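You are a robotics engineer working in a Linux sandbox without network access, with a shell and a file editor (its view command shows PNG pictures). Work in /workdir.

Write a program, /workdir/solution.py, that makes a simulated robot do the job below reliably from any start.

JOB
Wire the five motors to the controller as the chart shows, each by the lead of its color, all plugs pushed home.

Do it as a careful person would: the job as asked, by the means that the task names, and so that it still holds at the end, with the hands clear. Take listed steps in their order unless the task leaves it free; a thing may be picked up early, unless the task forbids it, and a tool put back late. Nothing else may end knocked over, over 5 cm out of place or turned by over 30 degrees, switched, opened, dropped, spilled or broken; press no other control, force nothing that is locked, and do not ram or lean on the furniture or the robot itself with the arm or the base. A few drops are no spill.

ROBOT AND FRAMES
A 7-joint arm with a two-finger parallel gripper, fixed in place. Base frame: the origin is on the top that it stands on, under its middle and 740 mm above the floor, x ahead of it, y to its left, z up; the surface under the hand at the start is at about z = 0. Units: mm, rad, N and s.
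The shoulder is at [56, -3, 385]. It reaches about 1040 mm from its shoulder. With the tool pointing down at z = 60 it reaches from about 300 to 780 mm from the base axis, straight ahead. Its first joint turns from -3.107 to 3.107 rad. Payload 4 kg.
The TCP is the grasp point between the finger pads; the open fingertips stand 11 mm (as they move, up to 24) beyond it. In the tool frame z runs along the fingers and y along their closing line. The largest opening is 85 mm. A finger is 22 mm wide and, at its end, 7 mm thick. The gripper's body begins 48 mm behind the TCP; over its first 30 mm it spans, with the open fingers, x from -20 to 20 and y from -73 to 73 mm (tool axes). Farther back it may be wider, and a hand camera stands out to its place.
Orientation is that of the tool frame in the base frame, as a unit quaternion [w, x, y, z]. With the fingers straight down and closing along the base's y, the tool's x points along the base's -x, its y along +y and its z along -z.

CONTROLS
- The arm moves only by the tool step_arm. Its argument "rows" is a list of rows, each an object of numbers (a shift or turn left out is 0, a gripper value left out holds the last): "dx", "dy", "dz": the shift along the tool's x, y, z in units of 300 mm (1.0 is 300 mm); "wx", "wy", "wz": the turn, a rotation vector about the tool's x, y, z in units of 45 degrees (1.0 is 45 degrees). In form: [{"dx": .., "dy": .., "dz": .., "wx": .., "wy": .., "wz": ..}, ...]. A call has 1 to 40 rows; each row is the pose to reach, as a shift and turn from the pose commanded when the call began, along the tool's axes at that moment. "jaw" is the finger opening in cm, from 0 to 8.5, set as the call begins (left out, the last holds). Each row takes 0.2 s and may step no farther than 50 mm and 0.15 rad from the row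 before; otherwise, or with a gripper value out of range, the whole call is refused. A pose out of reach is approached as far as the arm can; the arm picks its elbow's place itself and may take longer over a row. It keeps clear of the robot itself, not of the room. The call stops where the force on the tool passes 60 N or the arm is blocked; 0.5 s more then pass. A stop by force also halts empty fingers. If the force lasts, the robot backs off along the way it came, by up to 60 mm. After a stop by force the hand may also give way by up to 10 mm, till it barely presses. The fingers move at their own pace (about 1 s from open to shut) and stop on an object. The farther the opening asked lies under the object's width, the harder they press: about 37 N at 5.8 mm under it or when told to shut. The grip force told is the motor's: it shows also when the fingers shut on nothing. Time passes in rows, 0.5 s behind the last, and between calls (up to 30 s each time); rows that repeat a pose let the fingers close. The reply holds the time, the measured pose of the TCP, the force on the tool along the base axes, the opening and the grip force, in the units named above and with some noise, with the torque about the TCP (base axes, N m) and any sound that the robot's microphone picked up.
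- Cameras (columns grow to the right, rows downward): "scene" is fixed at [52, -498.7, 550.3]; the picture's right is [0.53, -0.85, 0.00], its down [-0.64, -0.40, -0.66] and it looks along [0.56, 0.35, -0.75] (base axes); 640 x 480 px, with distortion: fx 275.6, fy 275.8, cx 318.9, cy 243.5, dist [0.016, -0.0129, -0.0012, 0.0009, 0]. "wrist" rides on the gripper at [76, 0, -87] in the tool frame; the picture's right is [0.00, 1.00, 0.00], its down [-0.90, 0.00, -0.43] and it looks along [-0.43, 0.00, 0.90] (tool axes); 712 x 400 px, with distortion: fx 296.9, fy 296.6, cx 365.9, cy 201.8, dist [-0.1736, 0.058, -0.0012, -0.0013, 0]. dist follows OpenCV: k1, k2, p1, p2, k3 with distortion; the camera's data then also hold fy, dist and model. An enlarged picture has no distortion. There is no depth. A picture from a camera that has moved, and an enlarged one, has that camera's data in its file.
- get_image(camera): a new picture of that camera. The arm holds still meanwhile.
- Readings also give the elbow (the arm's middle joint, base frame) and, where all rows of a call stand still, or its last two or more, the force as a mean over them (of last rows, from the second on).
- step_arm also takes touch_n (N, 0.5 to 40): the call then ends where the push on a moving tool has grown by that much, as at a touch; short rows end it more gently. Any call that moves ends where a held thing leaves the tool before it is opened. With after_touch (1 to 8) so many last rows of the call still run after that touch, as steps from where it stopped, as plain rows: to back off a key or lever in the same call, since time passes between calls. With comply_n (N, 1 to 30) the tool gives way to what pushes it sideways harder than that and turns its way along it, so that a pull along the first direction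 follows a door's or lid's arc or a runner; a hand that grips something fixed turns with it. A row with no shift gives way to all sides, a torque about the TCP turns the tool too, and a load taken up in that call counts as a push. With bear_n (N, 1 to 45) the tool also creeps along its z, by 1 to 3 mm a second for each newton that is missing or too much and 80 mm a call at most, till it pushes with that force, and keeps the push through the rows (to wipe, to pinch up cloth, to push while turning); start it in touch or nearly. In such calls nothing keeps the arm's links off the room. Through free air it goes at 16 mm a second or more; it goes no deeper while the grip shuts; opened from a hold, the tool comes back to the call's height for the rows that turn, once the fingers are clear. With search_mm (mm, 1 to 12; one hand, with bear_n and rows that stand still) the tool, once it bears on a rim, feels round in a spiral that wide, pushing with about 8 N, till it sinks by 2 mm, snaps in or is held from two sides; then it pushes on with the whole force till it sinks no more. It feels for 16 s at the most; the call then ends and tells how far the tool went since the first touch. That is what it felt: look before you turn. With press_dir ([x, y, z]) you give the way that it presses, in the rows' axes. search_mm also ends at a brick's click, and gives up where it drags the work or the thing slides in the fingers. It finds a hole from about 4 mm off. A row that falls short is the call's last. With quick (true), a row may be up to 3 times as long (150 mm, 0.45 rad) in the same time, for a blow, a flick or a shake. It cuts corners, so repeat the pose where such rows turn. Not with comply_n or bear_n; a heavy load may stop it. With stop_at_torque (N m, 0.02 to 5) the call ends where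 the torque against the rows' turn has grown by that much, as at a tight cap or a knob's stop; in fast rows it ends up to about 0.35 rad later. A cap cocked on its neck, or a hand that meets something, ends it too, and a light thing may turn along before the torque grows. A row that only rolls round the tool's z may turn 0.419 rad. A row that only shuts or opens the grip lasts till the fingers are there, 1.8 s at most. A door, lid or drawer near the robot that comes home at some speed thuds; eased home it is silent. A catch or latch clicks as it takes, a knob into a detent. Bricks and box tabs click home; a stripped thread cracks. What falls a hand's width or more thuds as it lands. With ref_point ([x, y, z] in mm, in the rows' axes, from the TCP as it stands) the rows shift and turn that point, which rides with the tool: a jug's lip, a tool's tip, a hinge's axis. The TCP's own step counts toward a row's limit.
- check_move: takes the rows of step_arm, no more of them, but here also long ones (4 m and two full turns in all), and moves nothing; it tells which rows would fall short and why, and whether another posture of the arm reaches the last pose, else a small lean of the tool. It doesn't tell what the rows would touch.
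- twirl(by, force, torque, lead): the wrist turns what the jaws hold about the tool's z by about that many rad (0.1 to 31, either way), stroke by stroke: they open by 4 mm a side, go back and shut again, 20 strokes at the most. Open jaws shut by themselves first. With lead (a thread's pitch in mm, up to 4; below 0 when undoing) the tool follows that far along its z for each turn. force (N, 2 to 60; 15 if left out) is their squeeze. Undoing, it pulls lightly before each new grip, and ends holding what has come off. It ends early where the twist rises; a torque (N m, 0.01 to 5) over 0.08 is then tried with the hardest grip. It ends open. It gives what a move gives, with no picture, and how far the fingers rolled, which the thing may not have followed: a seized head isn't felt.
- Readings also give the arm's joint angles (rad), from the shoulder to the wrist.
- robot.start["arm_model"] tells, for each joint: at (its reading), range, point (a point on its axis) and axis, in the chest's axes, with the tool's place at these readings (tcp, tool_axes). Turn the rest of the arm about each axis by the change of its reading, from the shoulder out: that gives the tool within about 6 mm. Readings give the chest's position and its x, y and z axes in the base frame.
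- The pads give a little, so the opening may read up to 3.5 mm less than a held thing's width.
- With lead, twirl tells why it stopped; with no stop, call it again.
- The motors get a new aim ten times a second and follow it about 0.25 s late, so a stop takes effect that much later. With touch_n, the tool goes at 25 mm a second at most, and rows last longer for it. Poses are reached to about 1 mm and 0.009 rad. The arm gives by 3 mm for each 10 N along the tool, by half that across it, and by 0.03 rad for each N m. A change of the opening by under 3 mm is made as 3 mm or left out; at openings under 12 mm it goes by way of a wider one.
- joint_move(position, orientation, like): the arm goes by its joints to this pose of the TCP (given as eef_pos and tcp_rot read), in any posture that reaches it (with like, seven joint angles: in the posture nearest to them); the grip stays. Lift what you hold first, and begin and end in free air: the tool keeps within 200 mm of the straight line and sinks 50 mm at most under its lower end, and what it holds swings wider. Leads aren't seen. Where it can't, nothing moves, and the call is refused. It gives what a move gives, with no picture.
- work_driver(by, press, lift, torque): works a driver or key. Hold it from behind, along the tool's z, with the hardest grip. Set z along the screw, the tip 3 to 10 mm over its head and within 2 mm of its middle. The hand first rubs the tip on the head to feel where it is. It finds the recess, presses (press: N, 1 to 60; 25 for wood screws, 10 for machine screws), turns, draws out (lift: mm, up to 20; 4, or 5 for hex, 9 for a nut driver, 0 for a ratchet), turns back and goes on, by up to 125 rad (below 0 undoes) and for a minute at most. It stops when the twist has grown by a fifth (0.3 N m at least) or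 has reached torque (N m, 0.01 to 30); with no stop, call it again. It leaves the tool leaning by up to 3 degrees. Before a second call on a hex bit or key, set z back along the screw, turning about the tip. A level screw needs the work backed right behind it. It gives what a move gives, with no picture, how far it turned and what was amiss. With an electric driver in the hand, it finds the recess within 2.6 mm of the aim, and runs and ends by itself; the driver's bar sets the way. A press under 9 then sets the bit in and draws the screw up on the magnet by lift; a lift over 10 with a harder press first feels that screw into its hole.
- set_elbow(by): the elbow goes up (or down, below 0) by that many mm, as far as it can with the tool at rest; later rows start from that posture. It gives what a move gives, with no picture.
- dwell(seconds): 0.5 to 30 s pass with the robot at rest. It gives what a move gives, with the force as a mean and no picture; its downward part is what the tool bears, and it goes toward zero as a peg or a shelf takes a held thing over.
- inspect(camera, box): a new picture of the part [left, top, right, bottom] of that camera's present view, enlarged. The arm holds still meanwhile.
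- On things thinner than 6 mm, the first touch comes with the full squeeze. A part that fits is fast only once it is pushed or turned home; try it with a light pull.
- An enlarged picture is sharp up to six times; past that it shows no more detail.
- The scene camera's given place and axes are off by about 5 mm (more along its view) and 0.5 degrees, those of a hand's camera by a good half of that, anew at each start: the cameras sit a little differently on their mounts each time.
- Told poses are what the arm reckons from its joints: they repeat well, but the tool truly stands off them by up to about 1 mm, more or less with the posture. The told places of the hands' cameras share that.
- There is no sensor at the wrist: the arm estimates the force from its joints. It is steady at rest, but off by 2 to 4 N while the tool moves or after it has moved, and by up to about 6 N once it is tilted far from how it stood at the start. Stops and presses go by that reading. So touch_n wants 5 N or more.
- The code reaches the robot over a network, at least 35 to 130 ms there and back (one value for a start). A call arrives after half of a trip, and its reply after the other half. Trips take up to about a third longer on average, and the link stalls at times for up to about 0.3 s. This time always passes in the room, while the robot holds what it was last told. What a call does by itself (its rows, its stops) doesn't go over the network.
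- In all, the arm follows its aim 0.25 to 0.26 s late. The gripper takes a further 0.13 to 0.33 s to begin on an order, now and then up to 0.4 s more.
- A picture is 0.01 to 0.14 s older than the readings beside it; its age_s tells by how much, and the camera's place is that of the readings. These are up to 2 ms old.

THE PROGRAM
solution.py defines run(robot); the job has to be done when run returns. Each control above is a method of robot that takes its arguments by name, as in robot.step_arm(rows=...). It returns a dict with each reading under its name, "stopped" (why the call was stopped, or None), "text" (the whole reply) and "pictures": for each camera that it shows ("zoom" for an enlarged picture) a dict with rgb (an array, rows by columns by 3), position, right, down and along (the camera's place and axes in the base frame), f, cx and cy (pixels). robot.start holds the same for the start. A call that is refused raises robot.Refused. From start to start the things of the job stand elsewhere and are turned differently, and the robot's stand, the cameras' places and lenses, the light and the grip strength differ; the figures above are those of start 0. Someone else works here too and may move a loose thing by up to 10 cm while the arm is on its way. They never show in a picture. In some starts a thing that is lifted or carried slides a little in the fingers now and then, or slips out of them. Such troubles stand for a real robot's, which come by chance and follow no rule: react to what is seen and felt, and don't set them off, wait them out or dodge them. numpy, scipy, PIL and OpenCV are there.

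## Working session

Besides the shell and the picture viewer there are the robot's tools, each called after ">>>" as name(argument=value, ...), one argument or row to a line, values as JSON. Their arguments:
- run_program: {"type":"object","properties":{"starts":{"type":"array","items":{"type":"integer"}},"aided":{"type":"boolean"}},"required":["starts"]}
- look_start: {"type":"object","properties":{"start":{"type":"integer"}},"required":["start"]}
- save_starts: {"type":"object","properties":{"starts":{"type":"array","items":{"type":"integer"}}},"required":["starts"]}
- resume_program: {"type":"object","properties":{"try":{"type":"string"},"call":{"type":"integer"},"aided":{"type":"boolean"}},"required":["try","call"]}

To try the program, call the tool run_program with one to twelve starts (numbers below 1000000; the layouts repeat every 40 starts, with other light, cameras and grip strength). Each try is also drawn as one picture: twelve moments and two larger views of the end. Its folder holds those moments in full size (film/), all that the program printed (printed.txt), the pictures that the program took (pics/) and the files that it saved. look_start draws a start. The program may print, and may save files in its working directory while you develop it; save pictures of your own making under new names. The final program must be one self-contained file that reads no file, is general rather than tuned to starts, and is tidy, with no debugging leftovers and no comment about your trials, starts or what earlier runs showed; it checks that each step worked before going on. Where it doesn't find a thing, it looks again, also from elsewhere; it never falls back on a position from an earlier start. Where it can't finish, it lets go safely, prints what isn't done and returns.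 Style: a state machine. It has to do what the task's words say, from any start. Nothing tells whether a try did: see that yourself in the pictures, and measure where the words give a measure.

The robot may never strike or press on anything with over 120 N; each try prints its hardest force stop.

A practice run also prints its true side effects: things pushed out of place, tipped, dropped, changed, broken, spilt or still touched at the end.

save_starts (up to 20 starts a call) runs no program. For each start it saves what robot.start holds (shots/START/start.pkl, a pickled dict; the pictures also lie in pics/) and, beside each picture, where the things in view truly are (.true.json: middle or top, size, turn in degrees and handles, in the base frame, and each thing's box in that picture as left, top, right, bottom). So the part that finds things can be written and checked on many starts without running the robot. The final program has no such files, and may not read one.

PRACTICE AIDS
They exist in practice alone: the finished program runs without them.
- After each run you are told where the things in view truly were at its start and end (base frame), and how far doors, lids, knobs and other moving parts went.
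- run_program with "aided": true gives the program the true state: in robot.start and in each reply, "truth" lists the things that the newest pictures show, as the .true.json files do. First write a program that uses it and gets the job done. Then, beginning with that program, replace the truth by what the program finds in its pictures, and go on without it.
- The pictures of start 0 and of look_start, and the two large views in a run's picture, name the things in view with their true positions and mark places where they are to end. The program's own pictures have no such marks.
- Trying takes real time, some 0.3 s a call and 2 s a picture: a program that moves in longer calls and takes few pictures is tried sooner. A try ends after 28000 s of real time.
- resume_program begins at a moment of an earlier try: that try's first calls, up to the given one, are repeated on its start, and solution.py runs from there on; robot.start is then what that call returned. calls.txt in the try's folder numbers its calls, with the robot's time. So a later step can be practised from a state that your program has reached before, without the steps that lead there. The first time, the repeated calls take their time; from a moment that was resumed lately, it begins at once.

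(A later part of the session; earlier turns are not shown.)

>>> run_program(
  starts=[1,3,7,9,12,15,22,24],
  aided=true,
)

```text
start 1: the program ran to its end; ended at 191 s after 145 calls; force stops 0; side effects: rig lead x b is still touched; picture: runs/008_start1/film.png
truly, at the start (base frame, mm): red motor lead middle [450.0, 37.0, 4.0]; red plug middle [522.0, -23.0, 6.0], turned -148.0 degrees; red plug middle [471.0, -55.0, 6.0], turned -148.0 degrees; green motor lead middle [746.0, 65.0, 3.0]; green plug middle [740.0, -27.0, 6.0], turned 146.0 degrees; green plug middle [690.0, 7.0, 6.0], turned 146.0 degrees; blue motor lead middle [365.0, 43.0, 4.0]; blue plug middle [356.0, -52.0, 7.0], turned 156.0 degrees; blue plug middle [301.0, -26.0, 6.0], turned 156.0 degrees; yellow motor lead middle [793.0, 141.0, 0.0]; yellow plug middle [830.0, 54.0, 6.0], turned -175.0 degrees; yellow plug middle [770.0, 50.0, 6.0], turned -175.0 degrees; orange motor lead middle [622.0, -2.0, 3.0]; orange plug middle [677.0, -82.0, 6.0], turned -170.0 degrees; orange plug middle [618.0, -93.0, 6.0], turned -170.0 degrees
truly, at the end (base frame, mm): red motor lead middle [520.0, 14.0, 10.0]; red plug middle [561.0, -36.0, 6.0], turned -162.0 degrees; red plug middle [553.0, -85.0, 35.0], turned 180.0 degrees; green motor lead middle [746.0, 65.0, 3.0]; green plug middle [740.0, -27.0, 6.0], turned 146.0 degrees; green plug middle [690.0, 7.0, 6.0], turned 146.0 degrees; blue motor lead middle [420.0, 21.0, 4.0]; blue plug middle [387.0, -57.0, 6.0], turned 134.0 degrees; blue plug middle [320.0, -22.0, 6.0], turned 125.0 degrees; yellow motor lead middle [793.0, 141.0, 0.0]; yellow plug middle [830.0, 54.0, 6.0], turned -175.0 degrees; yellow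 plug middle [770.0, 50.0, 6.0], turned -175.0 degrees; orange motor lead middle [622.0, -2.0, 3.0]; orange plug middle [677.0, -82.0, 6.0], turned -170.0 degrees; orange plug middle [618.0, -93.0, 6.0], turned -170.0 degrees; wiring chart middle [709.0, -371.0, 133.0], turned -173.0 degrees
rig 3.8113263 3.9957
gains [1.06 1.   0.96]
cal [ 6.2942e+02 -1.1491e+02  5.0000e-02] -179.82 [ 2.2911e+00 -6.0000e-01  3.3070e+00 -2.0000e-04  0.0000e+00 -1.6000e-03] 16
test red 144.37451298619158
lift 0.3 touch 27.5 z 27.5 [19.6, 19.2, 19.2, 19.2, 19.2]
lift 1.3 touch 27.2 z 28.5 [19.2, 19.2, 19.2, 19.2, 19.2]
lift 2.3 touch 27.5 z 29.2 [18.8, 18.8, 18.8, 18.8, 18.8]
push -2.3:1 -0.7:1 0.1:4 1.3:6 1.8:9 2.1:11 2.3:15 2.3:18 5.2:16 8.0:17* 8.0:20 8.1:24 8.2:25 8.3:29 8.4:31 8.5:34 9.2:37 9.9:39 10.1:41 10.1:44 10.1:47 10.2:49
pull 10.2:47 10.2:45 10.2:41 10.2:38 10.2:36 10.2:32 10.1:29 10.0:26 10.0:22 9.9:20 9.8:17 9.7:15 9.6:12 9.5:8 9.4:6 9.3:3 9.1:-1 9.1:-3 8.9:-6 8.9:-9 8.8:-13 8.7:-15 8.1:-18 -9.7:-0*

start 3: the program ran to its end; ended at 190 s after 141 calls; force stops 0; side effects: rig lead x a is still touched; picture: runs/008_start3/film.png
truly, at the start (base frame, mm): red motor lead middle [341.0, -521.0, 4.0]; red plug middle [435.0, -485.0, 6.0], turned -87.0 degrees; red plug middle [426.0, -558.0, 6.0], turned -92.0 degrees; green motor lead middle [192.0, -334.0, 3.0]; green plug middle [210.0, -242.0, 6.0], turned -30.0 degrees; green plug middle [262.0, -272.0, 6.0], turned -30.0 degrees; blue motor lead middle [486.0, -715.0, 3.0]; blue plug middle [465.0, -624.0, 6.0], turned -6.0 degrees; blue plug middle [525.0, -630.0, 6.0], turned -6.0 degrees; yellow motor lead middle [-31.0, -262.0, 3.0]; yellow plug middle [33.0, -194.0, 6.0], turned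 -62.0 degrees; yellow plug middle [61.0, -247.0, 6.0], turned -62.0 degrees; orange motor lead middle [315.0, -524.0, 3.0]; orange plug middle [297.0, -436.0, 6.0], turned -8.0 degrees; orange plug middle [356.0, -436.0, 6.0], turned -8.0 degrees
truly, at the end (base frame, mm): red motor lead middle [328.0, -501.0, 9.0]; red plug middle [377.0, -393.0, 34.0], turned -45.0 degrees; red plug middle [440.0, -557.0, 6.0], turned -102.0 degrees; green motor lead middle [192.0, -334.0, 3.0]; green plug middle [210.0, -242.0, 6.0], turned -30.0 degrees; green plug middle [262.0, -272.0, 6.0], turned -30.0 degrees; blue motor lead middle [486.0, -715.0, 3.0]; blue plug middle [465.0, -624.0, 6.0], turned -6.0 degrees; blue plug middle [525.0, -630.0, 6.0], turned -6.0 degrees; yellow motor lead middle [-31.0, -262.0, 3.0]; yellow plug middle [33.0, -194.0, 6.0], turned -62.0 degrees; yellow plug middle [61.0, -247.0, 6.0], turned -62.0 degrees; orange motor lead middle [284.0, -528.0, 3.0]; orange plug middle [228.0, -460.0, 6.0], turned 21.0 degrees; orange plug middle [260.0, -441.0, 6.0], turned 32.0 degrees; wiring chart middle [473.0, -77.0, 133.0], turned -37.0 degrees
rig 4.1963983 3.8639154
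gains [0.99 1.   0.96]
cal [ 3.4273e+02 -3.2123e+02 -1.0000e-01] -44.94 [-2.4689e+00 -6.5240e-01 -6.9686e+00 -4.8000e-03 -4.4000e-03 -4.9000e-03] 16
test red 126.21410380777577
lift 0.3 touch 35.4 z 35.7 [0.0, 0.0, 0.0, 0.0, 0.0]
lift 1.3 touch 34.8 z 35.3 [0.0, 0.0, 0.0, 0.0, 0.0]
lift 2.3 touch 27.5 z 29.9 [18.9, 18.9, 18.9, 18.9, 18.9]
push -2.3:-1 -0.9:1 -0.3:3 0.1:7 0.4:10 0.6:12 0.7:14 2.6:15 6.7:14* 6.7:16 6.9:20 6.9:23 7.0:27 7.1:29 7.3:33 7.5:35 7.9:37 9.1:39 10.0:40 10.0:43 10.1:47 10.1:50
pull 10.1:47 10.1:44 10.1:41 10.1:38 10.1:34 10.1:32 10.0:28 10.0:26 9.9:22 9.8:20 9.7:16 9.6:14 9.6:11 9.3:7 9.3:5 9.1:1 9.1:-3 8.8:-7 8.7:-9 8.7:-11 6.4:-14 -4.7:-2*

start 7: the program ran to its end; ended at 189 s after 135 calls; force stops 0; side effects: rig lead y a is still touched; picture: runs/008_start7/film.png
truly, at the start (base frame, mm): red motor lead middle [669.0, -238.0, 4.0]; red plug middle [676.0, -145.0, 6.0], turned -23.0 degrees; red plug middle [732.0, -167.0, 7.0], turned -23.0 degrees; green motor lead middle [450.0, -249.0, 3.0]; green plug middle [399.0, -171.0, 6.0], turned 14.0 degrees; green plug middle [456.0, -156.0, 6.0], turned 15.0 degrees; blue motor lead middle [700.0, -161.0, 3.0]; blue plug middle [714.0, -68.0, 6.0], turned -27.0 degrees; blue plug middle [768.0, -96.0, 6.0], turned -27.0 degrees; yellow motor lead middle [245.0, -173.0, 3.0]; yellow plug middle [245.0, -79.0, 6.0], turned -18.0 degrees; yellow plug middle [302.0, -98.0, 6.0], turned -18.0 degrees; orange motor lead middle [521.0, -148.0, 3.0]; orange plug middle [454.0, -81.0, 6.0], turned 28.0 degrees; orange plug middle [508.0, -55.0, 6.0], turned 26.0 degrees; wiring chart middle [523.0, 229.0, 133.0], turned 11.0 degrees
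truly, at the end (base frame, mm): red motor lead middle [669.0, -238.0, 4.0]; red plug middle [676.0, -145.0, 6.0], turned -23.0 degrees; red plug middle [732.0, -167.0, 7.0], turned -23.0 degrees; green motor lead middle [432.0, -184.0, 11.0]; green plug middle [444.0, -60.0, 34.0], turned 0.0 degrees; green plug middle [459.0, -144.0, 6.0], turned 4.0 degrees; blue motor lead middle [700.0, -161.0, 3.0]; blue plug middle [714.0, -68.0, 6.0], turned -27.0 degrees; blue plug middle [768.0, -96.0, 6.0], turned -27.0 degrees; yellow motor lead middle [245.0, -173.0, 3.0]; yellow plug middle [245.0, -79.0, 6.0], turned -18.0 degrees; yellow plug middle [302.0, -98.0, 6.0], turned -18.0 degrees; orange motor lead middle [522.0, -148.0, 3.0]; orange plug middle [454.0, -81.0, 6.0], turned 28.0 degrees; orange plug middle [508.0, -55.0, 6.0], turned 26.0 degrees; wiring chart middle [523.0, 229.0, 133.0], turned 11.0 degrees
rig 4.057082 4.0763254
gains [1.07 1.   0.95]
cal [ 5.1989e+02 -3.5380e+01 -4.0000e-02] -0.14 [-0.1206  1.7371 -1.8293 -0.0039  0.0047  0.0037] 16
test green 124.18534535121283
lift 0.3 touch 27.5 z 28.1 [19.1, 19.1, 19.1, 19.1, 19.1]
lift 1.3 touch 27.7 z 29.2 [18.9, 18.9, 18.9, 18.9, 18.9]
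lift 2.3 touch 27.6 z 29.3 [18.9, 18.9, 18.9, 18.4, 18.4]
push -1.9:0 -0.4:1 1.1:5 2.3:8 2.7:10 2.7:14 4.2:16 7.2:14* 8.4:16 8.5:21 8.5:25 8.7:29 8.8:34 9.0:36 10.0:40 10.8:43 10.9:48 10.9:51
pull 10.9:48 10.9:43 10.9:39 10.9:34 10.9:30 10.8:26 10.7:22 10.6:18 10.5:15 10.4:11 10.3:7 10.2:4 10.0:-2 9.8:-6 9.7:-9 8.7:-12 -2.1:1*

start 9: the program ran to its end; ended at 172 s after 130 calls; force stops 0; side effects: rig lead x b is still touched; picture: runs/008_start9/film.png
truly, at the start (base frame, mm): red motor lead middle [671.0, -118.0, 9.0]; red plug middle [682.0, -20.0, 6.0], turned -24.0 degrees; red plug middle [737.0, -45.0, 6.0], turned -24.0 degrees; green motor lead middle [484.0, -131.0, 3.0]; green plug middle [414.0, -69.0, 6.0], turned 30.0 degrees; green plug middle [465.0, -39.0, 6.0], turned 30.0 degrees; blue motor lead middle [922.0, -185.0, 3.0]; blue plug middle [888.0, -97.0, 6.0], turned 2.0 degrees; blue plug middle [948.0, -95.0, 6.0], turned 2.0 degrees; yellow motor lead middle [360.0, -102.0, 3.0]; yellow plug middle [338.0, -14.0, 6.0], turned 4.0 degrees; yellow plug middle [398.0, -11.0, 6.0], turned 4.0 degrees; orange motor lead middle [648.0, -176.0, 3.0]; orange plug middle [590.0, -102.0, 6.0], turned 19.0 degrees; orange plug middle [647.0, -82.0, 6.0], turned 19.0 degrees
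truly, at the end (base frame, mm): red motor lead middle [632.0, -97.0, 16.0]; red plug middle [681.0, -21.0, 6.0], turned -43.0 degrees; red plug middle [645.0, -13.0, 35.0], turned -1.0 degrees; green motor lead middle [484.0, -131.0, 3.0]; green plug middle [414.0, -69.0, 6.0], turned 30.0 degrees; green plug middle [465.0, -39.0, 6.0], turned 30.0 degrees; blue motor lead middle [922.0, -185.0, 3.0]; blue plug middle [888.0, -97.0, 6.0], turned 2.0 degrees; blue plug middle [948.0, -95.0, 6.0], turned 2.0 degrees; yellow motor lead middle [360.0, -102.0, 3.0]; yellow plug middle [338.0, -14.0, 6.0], turned 4.0 degrees; yellow plug middle [398.0, -11.0, 6.0], turned 4.0 degrees; orange motor lead middle [648.0, -176.0, 3.0]; orange plug middle [590.0, -102.0, 6.0], turned 19.0 degrees; orange plug middle [647.0, -82.0, 6.0], turned 19.0 degrees; wiring chart middle [513.0, 301.0, 133.0], turned -9.0 degrees
rig 3.76726 3.9121375
gains [0.96 1.   1.02]
cal [ 5.693e+02  1.480e+01 -6.000e-02] 0.09 [ 1.6318e+00  1.4422e+00  1.1780e-01 -1.5000e-03  2.5000e-03  1.2000e-03] 16
test red 158.4013888827999
lift 0.3 touch 27.2 z 27.7 [19.2, 19.2, 19.2, 19.2, 19.2]
lift 1.3 touch 27.0 z 27.1 [19.2, 19.2, 19.2, 19.2, 19.2]
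lift 2.3 touch 26.9 z 29.3 [18.8, 18.8, 18.8, 18.8, 18.8]
push -2.6:0 -0.8:1 0.1:3 1.0:5 1.4:7 1.3:9 1.6:11 1.6:14 2.1:17 2.3:20 4.3:20 4.4:23 8.3:21* 8.3:23 8.4:26 8.5:28 8.6:31 8.7:33 9.1:36 9.9:38 10.1:40 10.1:2
pull 10.1:-2 10.0:-5 10.0:-7 9.9:-10 9.8:-13 8.3:-14 -6.7:1*

start 12: the program ran to its end; ended at 179 s after 132 calls; force stops 0; side effects: rig lead y a is still touched; picture: runs/008_start12/film.png
truly, at the start (base frame, mm): red motor lead middle [782.0, -230.0, 3.0]; red plug middle [765.0, -138.0, 6.0], turned -8.0 degrees; red plug middle [824.0, -146.0, 6.0], turned -8.0 degrees; green motor lead middle [460.0, -317.0, 2.0]; green plug middle [446.0, -225.0, 6.0], turned -10.0 degrees; green plug middle [505.0, -235.0, 6.0], turned -10.0 degrees; blue motor lead middle [866.0, -352.0, -2.0]; blue plug middle [852.0, -260.0, 6.0], turned -10.0 degrees; blue plug middle [911.0, -270.0, 6.0], turned -10.0 degrees; yellow motor lead middle [301.0, -200.0, 3.0]; yellow plug middle [240.0, -128.0, 6.0], turned 21.0 degrees; yellow plug middle [296.0, -106.0, 6.0], turned 21.0 degrees; orange motor lead middle [632.0, -202.0, 3.0]; orange plug middle [658.0, -111.0, 6.0], turned -35.0 degrees; orange plug middle [707.0, -146.0, 6.0], turned -35.0 degrees; wiring chart middle [731.0, 164.0, 133.0], turned -3.0 degrees
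truly, at the end (base frame, mm): red motor lead middle [782.0, -230.0, 3.0]; red plug middle [765.0, -138.0, 6.0], turned -8.0 degrees; red plug middle [824.0, -146.0, 6.0], turned -8.0 degrees; green motor lead middle [474.0, -231.0, 10.0]; green plug middle [492.0, -113.0, 33.0], turned 0.0 degrees; green plug middle [553.0, -205.0, 6.0], turned -45.0 degrees; blue motor lead middle [866.0, -352.0, -2.0]; blue plug middle [852.0, -260.0, 6.0], turned -10.0 degrees; blue plug middle [911.0, -270.0, 6.0], turned -10.0 degrees; yellow motor lead middle [301.0, -200.0, 3.0]; yellow plug middle [240.0, -128.0, 6.0], turned 21.0 degrees; yellow plug middle [296.0, -106.0, 6.0], turned 21.0 degrees; orange motor lead middle [632.0, -202.0, 3.0]; orange plug middle [658.0, -111.0, 6.0], turned -35.0 degrees; orange plug middle [707.0, -146.0, 6.0], turned -35.0 degrees; wiring chart middle [731.0, 164.0, 133.0], turned -3.0 degrees
rig 4.1057935 3.8517022
gains [1.11 1.   0.91]
cal [ 5.6911e+02 -8.5890e+01 -3.0000e-02] 0.12 [ 8.6610e-01 -5.1300e-01 -1.6693e+00  9.0000e-04 -2.1000e-03 -9.0000e-04] 16
test green 147.16996976285617
lift 0.3 touch 27.2 z 27.3 [19.2, 19.2, 19.2, 19.2, 19.2]
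lift 1.3 touch 27.1 z 29.0 [19.2, 19.2, 19.2, 18.8, 18.8]
lift 2.3 touch 27.4 z 30.2 [18.8, 18.8, 18.8, 18.8, 18.8]
push -2.5:1 0.1:1 1.0:3 2.0:6 2.3:9 2.6:12 2.8:15 5.0:16 9.0:15* 9.0:19 9.0:22 9.1:25 9.2:29 9.2:32 9.4:36 9.4:39 10.7:41 11.3:44 11.3:48
pull 11.4:44 11.4:41 11.3:36 11.3:33 11.2:29 11.1:26 11.1:23 10.9:19 10.8:16 10.6:13 10.5:10 10.4:5 10.2:2 10.1:-1 9.9:-4 9.7:-7 9.2:-10 6.4:-9 -5.3:-2*

start 15: the program ran to its end; ended at 190 s after 140 calls; force stops 0; side effects: rig lead y a is still touched; picture: runs/008_start15/film.png
truly, at the start (base frame, mm): red motor lead middle [684.0, -189.0, 0.0]; red plug middle [693.0, -95.0, 6.0], turned -24.0 degrees; red plug middle [748.0, -120.0, 6.0], turned -24.0 degrees; green motor lead middle [474.0, -116.0, 3.0]; green plug middle [443.0, -28.0, 6.0], turned 0.0 degrees; green plug middle [503.0, -27.0, 6.0], turned 0.0 degrees; blue motor lead middle [877.0, -56.0, 3.0]; blue plug middle [822.0, 20.0, 6.0], turned 17.0 degrees; blue plug middle [879.0, 38.0, 6.0], turned 17.0 degrees; yellow motor lead middle [343.0, -184.0, 1.0]; yellow plug middle [297.0, -102.0, 6.0], turned 11.0 degrees; yellow plug middle [356.0, -91.0, 6.0], turned 11.0 degrees; orange motor lead middle [654.0, -51.0, 3.0]; orange plug middle [595.0, 9.0, 6.0], turned 38.0 degrees; orange plug middle [642.0, 46.0, 6.0], turned 38.0 degrees
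truly, at the end (base frame, mm): red motor lead middle [684.0, -189.0, 0.0]; red plug middle [693.0, -95.0, 6.0], turned -24.0 degrees; red plug middle [748.0, -120.0, 6.0], turned -24.0 degrees; green motor lead middle [497.0, -70.0, 10.0]; green plug middle [494.0, 34.0, 34.0], turned 0.0 degrees; green plug middle [523.0, -2.0, 6.0], turned 0.0 degrees; blue motor lead middle [877.0, -56.0, 3.0]; blue plug middle [822.0, 20.0, 6.0], turned 17.0 degrees; blue plug middle [879.0, 38.0, 6.0], turned 17.0 degrees; yellow motor lead middle [343.0, -184.0, 1.0]; yellow plug middle [297.0, -102.0, 6.0], turned 11.0 degrees; yellow plug middle [356.0, -91.0, 6.0], turned 11.0 degrees; orange motor lead middle [654.0, -51.0, 3.0]; orange plug middle [595.0, 9.0, 6.0], turned 38.0 degrees; orange plug middle [642.0, 46.0, 6.0], turned 38.0 degrees; wiring chart middle [510.0, 301.0, 133.0], turned 8.0 degrees
rig 3.1861916 3.8453941
gains [1.05 1.   0.99]
cal [ 5.6947e+02  6.4360e+01 -6.0000e-02] 0.46 [-2.3864e+00 -1.4731e+00 -5.8525e+00  1.1000e-03 -1.2000e-03 -1.4500e-02] 16
test green 185.3672031401456
lift 0.3 touch 27.0 z 27.5 [19.2, 19.2, 19.2, 19.2, 19.2]
lift 1.3 touch 27.1 z 28.4 [19.2, 19.2, 19.2, 19.2, 18.8]
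lift 2.3 touch 27.0 z 28.6 [19.2, 19.2, 18.8, 18.8, 18.8]
push -2.9:1 -0.4:0 0.8:4 1.6:6 2.2:9 2.6:11 3.9:14 4.4:16 4.4:19 8.7:18* 8.7:22 8.8:25 8.8:29 8.9:32 9.1:36 9.2:39 9.4:41 9.9:43 10.8:46 11.2:50
pull 11.2:47 11.2:42 11.2:40 11.1:35 11.0:32 10.9:28 10.8:25 10.7:23 10.6:19 10.5:16 10.4:11 10.4:8 10.3:4 10.2:1 10.0:-2 9.9:-6 10.0:-9 9.8:-13 9.6:-16 8.7:-18 -7.8:-0*

start 22: the program ran to its end; ended at 181 s after 137 calls; force stops 0; side effects: rig lead y b is still touched; picture: runs/008_start22/film.png
truly, at the start (base frame, mm): red motor lead middle [618.0, -147.0, 3.0]; red plug middle [624.0, -54.0, 6.0], turned -22.0 degrees; red plug middle [680.0, -76.0, 6.0], turned -22.0 degrees; green motor lead middle [394.0, -167.0, 3.0]; green plug middle [415.0, -75.0, 6.0], turned -32.0 degrees; green plug middle [466.0, -107.0, 6.0], turned -32.0 degrees; blue motor lead middle [862.0, -240.0, 3.0]; blue plug middle [829.0, -152.0, 6.0], turned 2.0 degrees; blue plug middle [889.0, -150.0, 6.0], turned 2.0 degrees; yellow motor lead middle [237.0, -197.0, 3.0]; yellow plug middle [239.0, -103.0, 6.0], turned -20.0 degrees; yellow plug middle [296.0, -124.0, 6.0], turned -20.0 degrees; orange motor lead middle [573.0, -233.0, 3.0]; orange plug middle [535.0, -147.0, 6.0], turned 6.0 degrees; orange plug middle [595.0, -143.0, 7.0], turned 5.0 degrees; wiring chart middle [600.0, 238.0, 133.0], turned -7.0 degrees
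truly, at the end (base frame, mm): red motor lead middle [618.0, -147.0, 3.0]; red plug middle [624.0, -54.0, 6.0], turned -22.0 degrees; red plug middle [680.0, -76.0, 6.0], turned -22.0 degrees; green motor lead middle [456.0, -156.0, 10.0]; green plug middle [423.0, -73.0, 6.0], turned -1.0 degrees; green plug middle [481.0, -64.0, 34.0], turned 0.0 degrees; blue motor lead middle [862.0, -240.0, 3.0]; blue plug middle [829.0, -152.0, 6.0], turned 2.0 degrees; blue plug middle [889.0, -150.0, 6.0], turned 2.0 degrees; yellow motor lead middle [237.0, -197.0, 3.0]; yellow plug middle [239.0, -103.0, 6.0], turned -20.0 degrees; yellow plug middle [296.0, -124.0, 6.0], turned -20.0 degrees; orange motor lead middle [573.0, -233.0, 3.0]; orange plug middle [535.0, -147.0, 6.0], turned 6.0 degrees; orange plug middle [595.0, -143.0, 7.0], turned 5.0 degrees; wiring chart middle [600.0, 238.0, 133.0], turned -7.0 degrees
rig 4.008663 3.6267986
gains [0.9  1.   1.07]
cal [ 5.198e+02 -3.616e+01 -6.000e-02] 0.32 [ 4.409e-01  2.638e+00 -1.760e-01 -1.200e-03  1.600e-03 -9.000e-04] 16
test green 157.20368952413298
lift 0.3 touch 27.3 z 28.1 [19.1, 19.1, 19.1, 19.1, 19.1]
lift 1.3 touch 27.5 z 28.9 [19.1, 18.9, 18.9, 18.9, 18.9]
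lift 2.3 touch 27.6 z 29.8 [18.9, 18.9, 18.9, 18.9, 18.9]
push -3.1:1 -0.9:1 -0.1:4 0.6:6 1.4:10 1.7:13 2.2:16 3.7:16 3.8:20 4.0:24 8.4:21* 8.5:24 8.6:29 8.7:31 8.9:35 8.9:37 10.4:40 11.6:42 11.6:46 11.6:49
pull 11.7:46 11.7:42 11.7:39 11.7:34 11.6:31 11.6:27 11.5:24 11.4:21 11.2:17 11.1:15 11.1:10 11.0:7 10.8:3 10.7:-1 10.6:-4 10.2:-8 10.1:-11 9.9:-15 8.3:-16 -5.5:-0*

start 24: the program ran to its end; ended at 186 s after 143 calls; force stops 0; side effects: rig lead x b is still touched; picture: runs/008_start24/film.png
truly, at the start (base frame, mm): red motor lead middle [652.0, -210.0, 3.0]; red plug middle [578.0, -152.0, 6.0], turned 34.0 degrees; red plug middle [628.0, -119.0, 6.0], turned 34.0 degrees; green motor lead middle [400.0, -221.0, 5.0]; green plug middle [344.0, -157.0, 6.0], turned 23.0 degrees; green plug middle [381.0, -126.0, 6.0], turned 28.0 degrees; blue motor lead middle [861.0, -153.0, 3.0]; blue plug middle [806.0, -76.0, 6.0], turned 17.0 degrees; blue plug middle [864.0, -59.0, 6.0], turned 17.0 degrees; yellow motor lead middle [209.0, -202.0, 3.0]; yellow plug middle [147.0, -132.0, 6.0], turned 23.0 degrees; yellow plug middle [202.0, -108.0, 6.0], turned 23.0 degrees; orange motor lead middle [437.0, -209.0, 3.0]; orange plug middle [453.0, -104.0, 6.0], turned -26.0 degrees; orange plug middle [513.0, -159.0, 6.0], turned -32.0 degrees
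truly, at the end (base frame, mm): red motor lead middle [548.0, -174.0, 10.0]; red plug middle [540.0, -114.0, 6.0], turned -13.0 degrees; red plug middle [544.0, -68.0, 34.0], turned 0.0 degrees; green motor lead middle [400.0, -221.0, 5.0]; green plug middle [344.0, -157.0, 6.0], turned 23.0 degrees; green plug middle [381.0, -126.0, 6.0], turned 28.0 degrees; blue motor lead middle [861.0, -153.0, 3.0]; blue plug middle [806.0, -76.0, 6.0], turned 17.0 degrees; blue plug middle [864.0, -59.0, 6.0], turned 17.0 degrees; yellow motor lead middle [209.0, -202.0, 3.0]; yellow plug middle [147.0, -132.0, 6.0], turned 23.0 degrees; yellow plug middle [202.0, -108.0, 6.0], turned 23.0 degrees; orange motor lead middle [437.0, -208.0, 3.0]; orange plug middle [453.0, -104.0, 6.0], turned -26.0 degrees; orange plug middle [513.0, -158.0, 6.0], turned -33.0 degrees; wiring chart middle [534.0, 216.0, 133.0], turned -18.0 degrees
rig 3.7579741 3.6372623
gains [1.02 1.   1.06]
cal [ 4.6909e+02 -3.4970e+01  1.6000e-01] -0.01 [ 2.3880e-01  2.3600e-01  4.7469e+00 -2.2000e-03  2.7000e-03 -3.4000e-03] 16
test red 211.16344380597698
lift 0.3 touch 27.7 z 27.8 [19.2, 19.2, 19.2, 19.2, 19.2]
lift 1.3 touch 27.9 z 29.2 [18.9, 18.9, 18.9, 18.9, 18.9]
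lift 2.3 touch 27.8 z 30.0 [18.9, 18.9, 18.9, 18.9, 18.9]
push -2.5:-1 -0.8:0 0.3:2 0.4:6 1.4:8 1.6:10 1.9:13 2.2:17 2.3:20 7.2:16* 7.7:19 7.8:22 7.8:26 7.9:28 8.0:31 8.2:35 8.6:37 9.3:38 10.6:40 10.6:43 10.7:47 10.7:50
pull 10.7:47 10.7:43 10.7:41 10.7:38 10.7:34 10.7:31 10.7:27 10.6:25 10.5:21 10.5:18 10.4:16 10.3:12 10.2:9 10.1:7 10.0:4 9.9:1 9.9:-1 9.7:-6 9.6:-8 9.5:-12 9.1:-14 9.0:-17 6.1:-18 -9.7:-1*
```

```bash
cd /workdir && ls && wc -l src/*.py && cat src/a_geom.py src/b_colour.py
```

```text
ba0.py
base.py
cam.py
colstat.py
dev_common.py
montage.py
pics
rigfind.py
rigs.pkl
runs
shots
showlog.py
solution.py
src
start0
t_dims.py
t_rig.py
v
x1.py
  128 src/a_geom.py
   38 src/b_colour.py
  136 src/c_rig.py
  118 src/e_arm.py
  420 total
import itertools

import cv2
import numpy as np
from scipy.optimize import least_squares, linear_sum_assignment
from scipy.spatial.transform import Rotation

UP = np.array([0.0, 0.0, 1.0])


# ---------------------------------------------------------------- geometry

def turn(vector):
    return Rotation.from_rotvec(np.array(vector, float)).as_matrix()


def turn_vector(matrix):
    return Rotation.from_matrix(matrix).as_rotvec()


def unit(vector):
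    return vector / np.maximum(np.linalg.norm(vector, axis=-1, keepdims=True), 1e-9)


def level(heading):
    return np.array([np.cos(heading), np.sin(heading), 0.0])


def heading_of(vector):
    return np.arctan2(vector[1], vector[0])


def wrap(angle):
    return (angle + np.pi) % (2 * np.pi) - np.pi


def grid(*axes):
    return np.array(list(itertools.product(*axes)), float)


class Pose:
    """A frame: its origin p and its axes, the columns of R."""

    def __init__(self, p, R):
        self.p, self.R = np.array(p, float), np.array(R, float)

    def __matmul__(self, other):
        return Pose(self.p + self.R @ other.p, self.R @ other.R)

    def inverse(self):
        return Pose(-self.R.T @ self.p, self.R.T)

    def out(self, points):
        return np.asarray(points, float) @ self.R.T + self.p

    def into(self, points):
        return (np.asarray(points, float) - self.p) @ self.R

    def shifted(self, by):
        return Pose(self.p + by, self.R)


def hand_axes(heading, lean=0.0, roll=0.0):
    """Tool axes with the fingers down and the camera looking toward heading.

    lean tips the fingers toward heading, roll tips them to its left."""
    ahead = level(heading)
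    left = np.cross(UP, ahead)
    return turn(ahead * roll) @ turn(-left * lean) @ np.column_stack([-ahead, left, -UP])


# ---------------------------------------------------------------- pictures

class View:
    """A picture with its camera; error is the mount's shift and turn in camera axes."""

    def __init__(self, picture, error=np.zeros(6)):
        self.rgb = picture["rgb"]
        axes = Rotation.from_matrix(np.column_stack([picture[k] for k in ("right", "down", "along")]))
        self.told = Pose(picture["position"], axes.as_matrix())
        self.focal = np.array([picture["f"], picture.get("fy", picture["f"])])
        self.centre = np.array([picture["cx"], picture["cy"]])
        self.dist = np.array(picture.get("dist", np.zeros(5)), float)
        self.size = np.array(self.rgb.shape[1::-1])
        self.maps = {}
        self.correct(error)

    def correct(self, error):
        self.pose = self.told @ Pose(error[:3], turn(error[3:]))

    def project(self, points):
        local = self.pose.into(points)
        depth = np.maximum(local[..., 2], 1.0)
        x, y = local[..., 0] / depth, local[..., 1] / depth
        k1, k2, p1, p2, k3 = self.dist
        r2 = np.minimum(x * x + y * y, 4.0)
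        k = 1 + r2 * (k1 + r2 * (k2 + r2 * k3))
        bent = np.stack([x * k + 2 * p1 * x * y + p2 * (r2 + 2 * x * x),
                         y * k + 2 * p2 * x * y + p1 * (r2 + 2 * y * y)], -1)
        return bent * self.focal + self.centre

    def rays(self, pixels):
        bent = (np.asarray(pixels, float).reshape(-1, 1, 2) - self.centre) / self.focal
        flat = cv2.undistortPointsIter(bent, np.eye(3), self.dist, None, None, (3, 40, 1e-9))[:, 0]
        return unit(np.c_[flat, np.ones(len(flat))] @ self.pose.R.T)

    def at_height(self, pixels, z):
        rays = self.rays(pixels)
        return self.pose.p + rays * (z - self.pose.p[2]) / np.minimum(rays[:, 2:], -1e-3)

    def scale(self, points):
        """Pixels per mm at these points."""
        return self.focal[0] / np.maximum(self.pose.into(points)[..., 2], 1.0)

    def inside(self, pixels, margin=2):
        return ((pixels >= margin) & (pixels < self.size - margin)).all(-1)


def sample(image, pixels):
    """Values of an image at an array of (column, row) places."""
    flat = np.clip(pixels, -9, 9999).astype(np.float32).reshape(-1, 2)
    padded = np.resize(flat, (-(-len(flat) // 1024), 1024, 2))
    values = cv2.remap(image, padded[..., 0], padded[..., 1], cv2.INTER_LINEAR)
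    return values.reshape((-1,) + image.shape[2:])[:len(flat)].reshape(pixels.shape[:-1] + image.shape[2:])


def ramp(value, low, high):
    return np.clip((value - low) / (high - low), 0, 1).astype(np.float32)


# ---------------------------------------------------------------- colours

WOOD = np.array([203.0, 168.0, 122.0])
# hue range in degrees, and the saturation from which a pixel counts
LEAD_COLOURS = {"red": (-10, 14, 0.50), "orange": (15, 32, 0.62), "yellow": (39, 64, 0.58),
                "green": (105, 165, 0.33), "blue": (208, 240, 0.38)}


def colour_maps(view, gains):
    """Fill in how much each pixel looks like each lead, the controller, wood and white plastic."""
    smooth = cv2.GaussianBlur(view.rgb.astype(np.float32), (0, 0), 0.7)
    balanced = smooth * gains.astype(np.float32) + 2
    hue, sat, value = cv2.split(cv2.cvtColor(balanced, cv2.COLOR_RGB2HSV))
    hue = np.where(hue > 300, hue - 360, hue)
    lit = ramp(value, 22, 45)
    for name, (low, high, least) in LEAD_COLOURS.items():
        view.maps[name] = (ramp(hue, low - 2, low + 2) * ramp(hue, high + 2, high - 2)
                           * ramp(sat, least - 0.06, least + 0.06) * lit)
    r, g, b = cv2.split(np.log(balanced + 4))
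    view.maps["teal"] = ramp((g + b) / 2 - r, 0.05, 0.2) * (np.abs(b - g - 0.06) < 0.22) * (value > 24)
    view.maps["wood"] = ramp(sat, 0.2, 0.3) * (np.abs(hue - 34) < 20) * ramp(value, 75, 115)
    view.maps["pale"] = ramp(sat, 0.38, 0.28) * ramp(value, 90, 165)
    view.maps["white"] = ramp(sat, 0.33, 0.2) * ramp(value, 60, 110)
    view.maps["smooth"] = smooth
    return view


def white_balance(view, points):
    """Channel gains that give the bare bench at these points its usual tint."""
    pixels = view.project(points)
    colours = sample(view.rgb, pixels[view.inside(pixels)]).astype(float)
    colours = colours[(colours.max(1) < 250) & (colours.min(1) > 50)]
    if len(colours) < 20:
        return np.ones(3)
    gains = np.median(WOOD / colours * (colours[:, 1:2] / WOOD[1]), axis=0)
    return np.clip(gains, 0.8, 1.25)
```

```bash
cd /workdir && cat src/c_rig.py src/e_arm.py
```

```text
# ---------------------------------------------------------------- the rig
# Rig frame: x along the rail, y from the controller's face backward, z up from the bench.

SOCKET_HEIGHT = 34.0
SOCKET_HALF = np.array([6.85, 3.2])
SOCKETS = np.array([[x, 0.0, SOCKET_HEIGHT] for x in (-76, -38, 0, 38, 76)]
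                   + [[x, -11.0, SOCKET_HEIGHT] for x in (-210, -145, 145, 210, 275)])
CONTROLLER_TOP = 67.0
MOTORS_X = SOCKETS[5:, 0]
BENCH_PATCH = grid(np.linspace(-220, 280, 40), np.linspace(-140, -40, 8), [0])
# what is expected where: (colour map, weight, points)
RIG_LOOKS = [
    ("teal", 2.0, np.r_[grid(np.linspace(-92, 92, 9), [30, 52, 74], [CONTROLLER_TOP]),
                        grid([-93, -57, -19, 19, 57, 93], [5, 15], [CONTROLLER_TOP])]),
    ("teal", -1.0, np.r_[grid([-106, 106], [10, 40, 70], [CONTROLLER_TOP]),
                         grid(np.linspace(-92, 92, 6), [88], [CONTROLLER_TOP])]),
    ("pale", 0.4, grid(SOCKETS[:5, 0], [13], [CONTROLLER_TOP])),
    ("pale", 1.0, np.r_[grid(MOTORS_X, [-6], [46]), grid(np.r_[MOTORS_X - 8, MOTORS_X + 8], [-11], [42])]),
    ("pale", -0.5, grid(np.r_[MOTORS_X - 19, MOTORS_X + 19], [-8], [40])),
    ("wood", -0.7, grid(np.r_[MOTORS_X - 13, MOTORS_X + 13], [10, 32], [60])),
    ("teal", -0.7, grid(np.r_[MOTORS_X - 13, MOTORS_X + 13], [10, 32], [60])),
    ("wood", 1.0, grid(np.linspace(-230, 290, 14), [-45, -70], [0]))]


def flat_pose(x, y, yaw, z=0.0):
    return Pose([x, y, z], turn(UP * yaw))


def placed(places, points):
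    """The points of a flat-lying model at each of many (x, y, yaw)."""
    cos, sin = np.cos(places[:, 2:]), np.sin(places[:, 2:])
    x = places[:, :1] + cos * points[:, 0] - sin * points[:, 1]
    y = places[:, 1:2] + sin * points[:, 0] + cos * points[:, 1]
    return np.stack([x, y, np.broadcast_to(points[:, 2], x.shape)], -1)


def match(view, looks, places):
    return sum(weight * sample(view.maps[name], view.project(placed(places, points))).mean(1)
               for name, weight, points in looks)


def climb(view, looks, place, steps):
    """Improve a match by searching ever finer grids of (mm, rad) steps."""
    offsets = grid(*[range(-3, 4)] * 3)
    for shift, angle in steps:
        places = place + offsets * [shift, shift, angle]
        scores = match(view, looks, places)
        place = places[scores.argmax()]
    return scores.max(), place


def find_rig(view):
    """Likely places of the rig as (score, pose), best first."""
    solid = cv2.blur(view.maps["teal"], (5, 5)) > 0.6
    pixels = np.argwhere(solid)[:, ::-1]
    if len(pixels) < 10:
        return []
    spots = view.at_height(pixels[::max(1, len(pixels) // 2000)], CONTROLLER_TOP)[:, :2]
    cells = np.unique(np.round(spots[np.linalg.norm(spots, axis=1) < 950] / 14), axis=0) * 14
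    if not len(cells):
        return []
    yaws = np.radians(np.arange(0, 360, 6))
    places = np.array([[x + 40 * np.sin(a), y - 40 * np.cos(a), a]
                       for x, y in cells[::len(cells) // 600 + 1] for a in yaws])
    scores = match(view, RIG_LOOKS, places)
    found = []
    for _ in range(8):
        start = places[scores.argmax()]
        near = (np.linalg.norm(places[:, :2] - start[:2], axis=1) < 35) & (abs(wrap(places[:, 2] - start[2])) < 0.3)
        scores[near] = -9
        score, place = climb(view, RIG_LOOKS, start, [(4, 0.02), (1.5, 0.007)])
        found.append((score, flat_pose(*place)))
    return sorted(found, key=lambda item: -item[0])


def find_socket(view, rig, socket, reach):
    """Pixel of the middle of a socket's dark mouth, looked for within reach mm, or None."""
    fine = 10
    half_w, half_h = np.round(SOCKET_HALF * fine).astype(int)
    pad = int(reach * fine) + 8
    xs, zs = np.meshgrid(np.arange(-half_w - pad, half_w + pad + 1), np.arange(-half_h - pad, half_h + pad + 1))
    pixels = view.project(rig.out(socket + np.stack([xs, 0 * xs, zs], -1) / fine))
    grey = cv2.GaussianBlur(sample(view.rgb.astype(np.float32).mean(2), pixels), (0, 0), 1.3)
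    seen = cv2.erode(view.inside(pixels).astype(np.uint8), np.ones((9, 9)))

    def sides(image, slack):
        across = cv2.blur(cv2.Sobel(image, -1, 1, 0) * seen, (1, 2 * half_h - 11)) / 8
        upward = cv2.blur(cv2.Sobel(image, -1, 0, 1) * seen, (2 * half_w - 11, 1)) / 8
        return [np.roll(cv2.dilate(sign * slope, np.ones((slack, slack))), -sign * half, axis)
                for slope, half, axis in ((across, half_w, 1), (upward, half_h, 0)) for sign in (-1, 1)]

    score = np.min(sides(np.log(grey + 10), 7), axis=0)[half_h + 8:-half_h - 8, half_w + 8:-half_w - 8]
    score = cv2.GaussianBlur(score, (0, 0), 1.5)
    if score.max() < 0.035:
        return None
    row, col = np.add(np.unravel_index(score.argmax(), score.shape), (half_h + 8, half_w + 8))
    left, right, bottom, top = sides(grey, 1)
    steps = np.arange(-6, 7)
    shifts = []
    for profile in (left[row, col + steps], right[row, col + steps], bottom[row + steps, col], top[row + steps, col]):
        peak = np.maximum(profile - 0.6 * profile.max(), 0) + 1e-9
        shifts.append(peak @ steps / peak.sum())
    offset = [xs[row, col] + np.mean(shifts[:2]), 0, zs[row, col] + np.mean(shifts[2:])]
    return view.project(rig.out(socket + np.array(offset) / fine))


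def calibrate(views, rig):
    """Fit the rig's pose and the camera's mount error to the sockets in these views.

    Returns the rig, the error and how many sightings agree with them."""
    state = np.r_[rig.p[:2], heading_of(rig.R[:, 0]), 0.0, np.zeros(6)]

    def apply(state):
        for view in views:
            view.correct(state[4:])
        return flat_pose(*state[:4])

    def misfit(state):
        rig = apply(state)
        misses = [(view.project(rig.out(socket)) - pixel) / scale for view, socket, pixel, scale in sightings]
        return np.r_[np.ravel(misses), state[3] / 4, state[4:7] / 25, state[7:] / 0.035]

    for reach, slack in ((11, 1.0), (3, 0.3)):
        rig = apply(state)
        sightings = [(view, socket, find_socket(view, rig, socket, reach), view.scale(rig.out(socket)))
                     for view in views for socket in SOCKETS if view.inside(view.project(rig.out(socket)), 20)]
        sightings = [item for item in sightings if item[2] is not None]
        if len(sightings) < 6:
            return rig, np.zeros(6), 0
        for loss in ("soft_l1", "cauchy"):
            state = least_squares(misfit, state, loss=loss, f_scale=slack,
                                  x_scale=[1, 1, 0.005, 1, 1, 1, 1, 0.005, 0.005, 0.005]).x
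    misses = np.linalg.norm(misfit(state)[:-7].reshape(-1, 2), axis=1)
    return apply(state), state[4:], int((misses < 0.6).sum())


# ---------------------------------------------------------------- the arm

WRIST_TO_TCP = 309.5
SHORTEST_REACH, LONGEST_REACH = 252.0, 728.0


class Arm:
    """Moves the tool and takes pictures."""

    def __init__(self, robot):
        self.robot = robot
        self.reading = robot.start
        self.shoulder = np.add(robot.start["chest position"], robot.start["arm_model"]["point"][0]) * [1, 1, 0]
        self.shoulder[2] = robot.start["chest position"][2] + robot.start["arm_model"]["point"][1][2]
        self.camera_error = np.zeros(6)
        self.gains = np.ones(3)
        self.wide = View(robot.start["pictures"]["wrist"])
        self.mount = self.pose.inverse() @ self.wide.told

    @property
    def pose(self):
        w, x, y, z = self.reading["tcp_rot"]
        return Pose(self.reading["eef_pos"], Rotation.from_quat([x, y, z, w]).as_matrix())

    @property
    def force(self):
        return np.array(self.reading["ft_force"])

    @property
    def opening(self):
        return self.reading["grip_width"]

    def reach(self, pose):
        return np.linalg.norm(pose.p - WRIST_TO_TCP * pose.R[:, 2] - self.shoulder)

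    def can_reach(self, pose, margin=0.0):
        return SHORTEST_REACH + margin <= self.reach(pose) <= LONGEST_REACH - margin

    def split(self, pose):
        """The tool's heading, and the tilt that is left when that is taken out."""
        axis = np.cross(-UP, pose.R[:, 2])
        tilt = unit(axis) * np.arctan2(np.linalg.norm(axis), -pose.R[2, 2])
        return heading_of(-(turn(-tilt) @ pose.R)[:, 0]), tilt

    def bearing(self, pose):
        return heading_of(pose.p - WRIST_TO_TCP * pose.R[:, 2] - self.shoulder)

    def twist(self, pose):
        """About the last joint's angle in this pose, with the elbow up."""
        return wrap(self.split(pose)[0] - self.bearing(pose) - np.pi)

    def path(self, poses, pace):
        """Small steps through the poses, turning the way that the last joint allows."""
        here = self.pose
        twist = self.reading["joint angles"][6]
        twist += wrap(self.twist(here) - twist)
        steps = []
        for goal in poses:
            (heading, tilt), (goal_heading, goal_tilt) = self.split(here), self.split(goal)
            swing = wrap(goal_heading - heading)
            change = swing - wrap(self.bearing(goal) - self.bearing(here))
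            if abs(twist + change) > np.pi and abs(twist + change) > abs(twist) + 0.05:
                extra = -2 * np.pi * np.sign(twist + change)
                swing, change = swing + extra, change + extra
            twist += change
            angle = abs(swing) + np.linalg.norm(goal_tilt - tilt)
            count = int(np.ceil(max(np.linalg.norm(goal.p - here.p) / pace, angle / min(0.14, pace / 180), 1e-3)))
            for part in np.arange(1, count + 1) / count:
                steps.append(Pose(here.p + part * (goal.p - here.p),
                                  turn(tilt + part * (goal_tilt - tilt)) @ hand_axes(heading + part * swing)))
            here = goal
        return steps

    def run_rows(self, steps, base, **options):
        rows = []
        for step in steps:
            local = base.inverse() @ step
            values = np.r_[local.p / 300, turn_vector(local.R) / (np.pi / 4)]
            rows.append(dict(zip(("dx", "dy", "dz", "wx", "wy", "wz"), map(float, values))))
        self.reading = self.robot.step_arm(rows=rows, **options)
        return self.reading["stopped"] is None

    def move(self, *poses, pace=40.0, rest=0, **options):
        """Go through the poses at pace mm a row; False if the arm was stopped."""
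        steps = self.path(poses, pace)
        steps += steps[-1:] * rest
        base = self.pose
        while steps:
            count = 1
            while count < min(len(steps), 40) and np.linalg.norm(turn_vector(base.R.T @ steps[count].R)) < 2.9:
                count += 1
            if not self.run_rows(steps[:count], base, **options):
                return False
            base, steps = steps[count - 1], steps[count:]
        return True

    def grip(self, opening):
        self.reading = self.robot.step_arm(rows=[{}], jaw=opening / 10)

    def camera_view(self, pose):
        """The hand camera's view as it would be with the tool in this pose."""
        self.wide.told = pose @ self.mount
        self.wide.correct(self.camera_error)
        return self.wide

    def look(self, target=None, zoom=1.0):
        """A picture from the hand, enlarged around a point if one is given."""
        if target is None:
            picture = self.robot.get_image(camera="wrist")["pictures"]["wrist"]
        else:
            wide = self.camera_view(self.pose)
            half = wide.size / 2 / zoom
            middle = np.clip(wide.project(target), half, wide.size - half)
            box = [int(v) for v in np.r_[middle - half, middle + half]]
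            picture = self.robot.inspect(camera="wrist", box=box)["pictures"]["zoom"]
        return colour_maps(View(picture, self.camera_error), self.gains)
```

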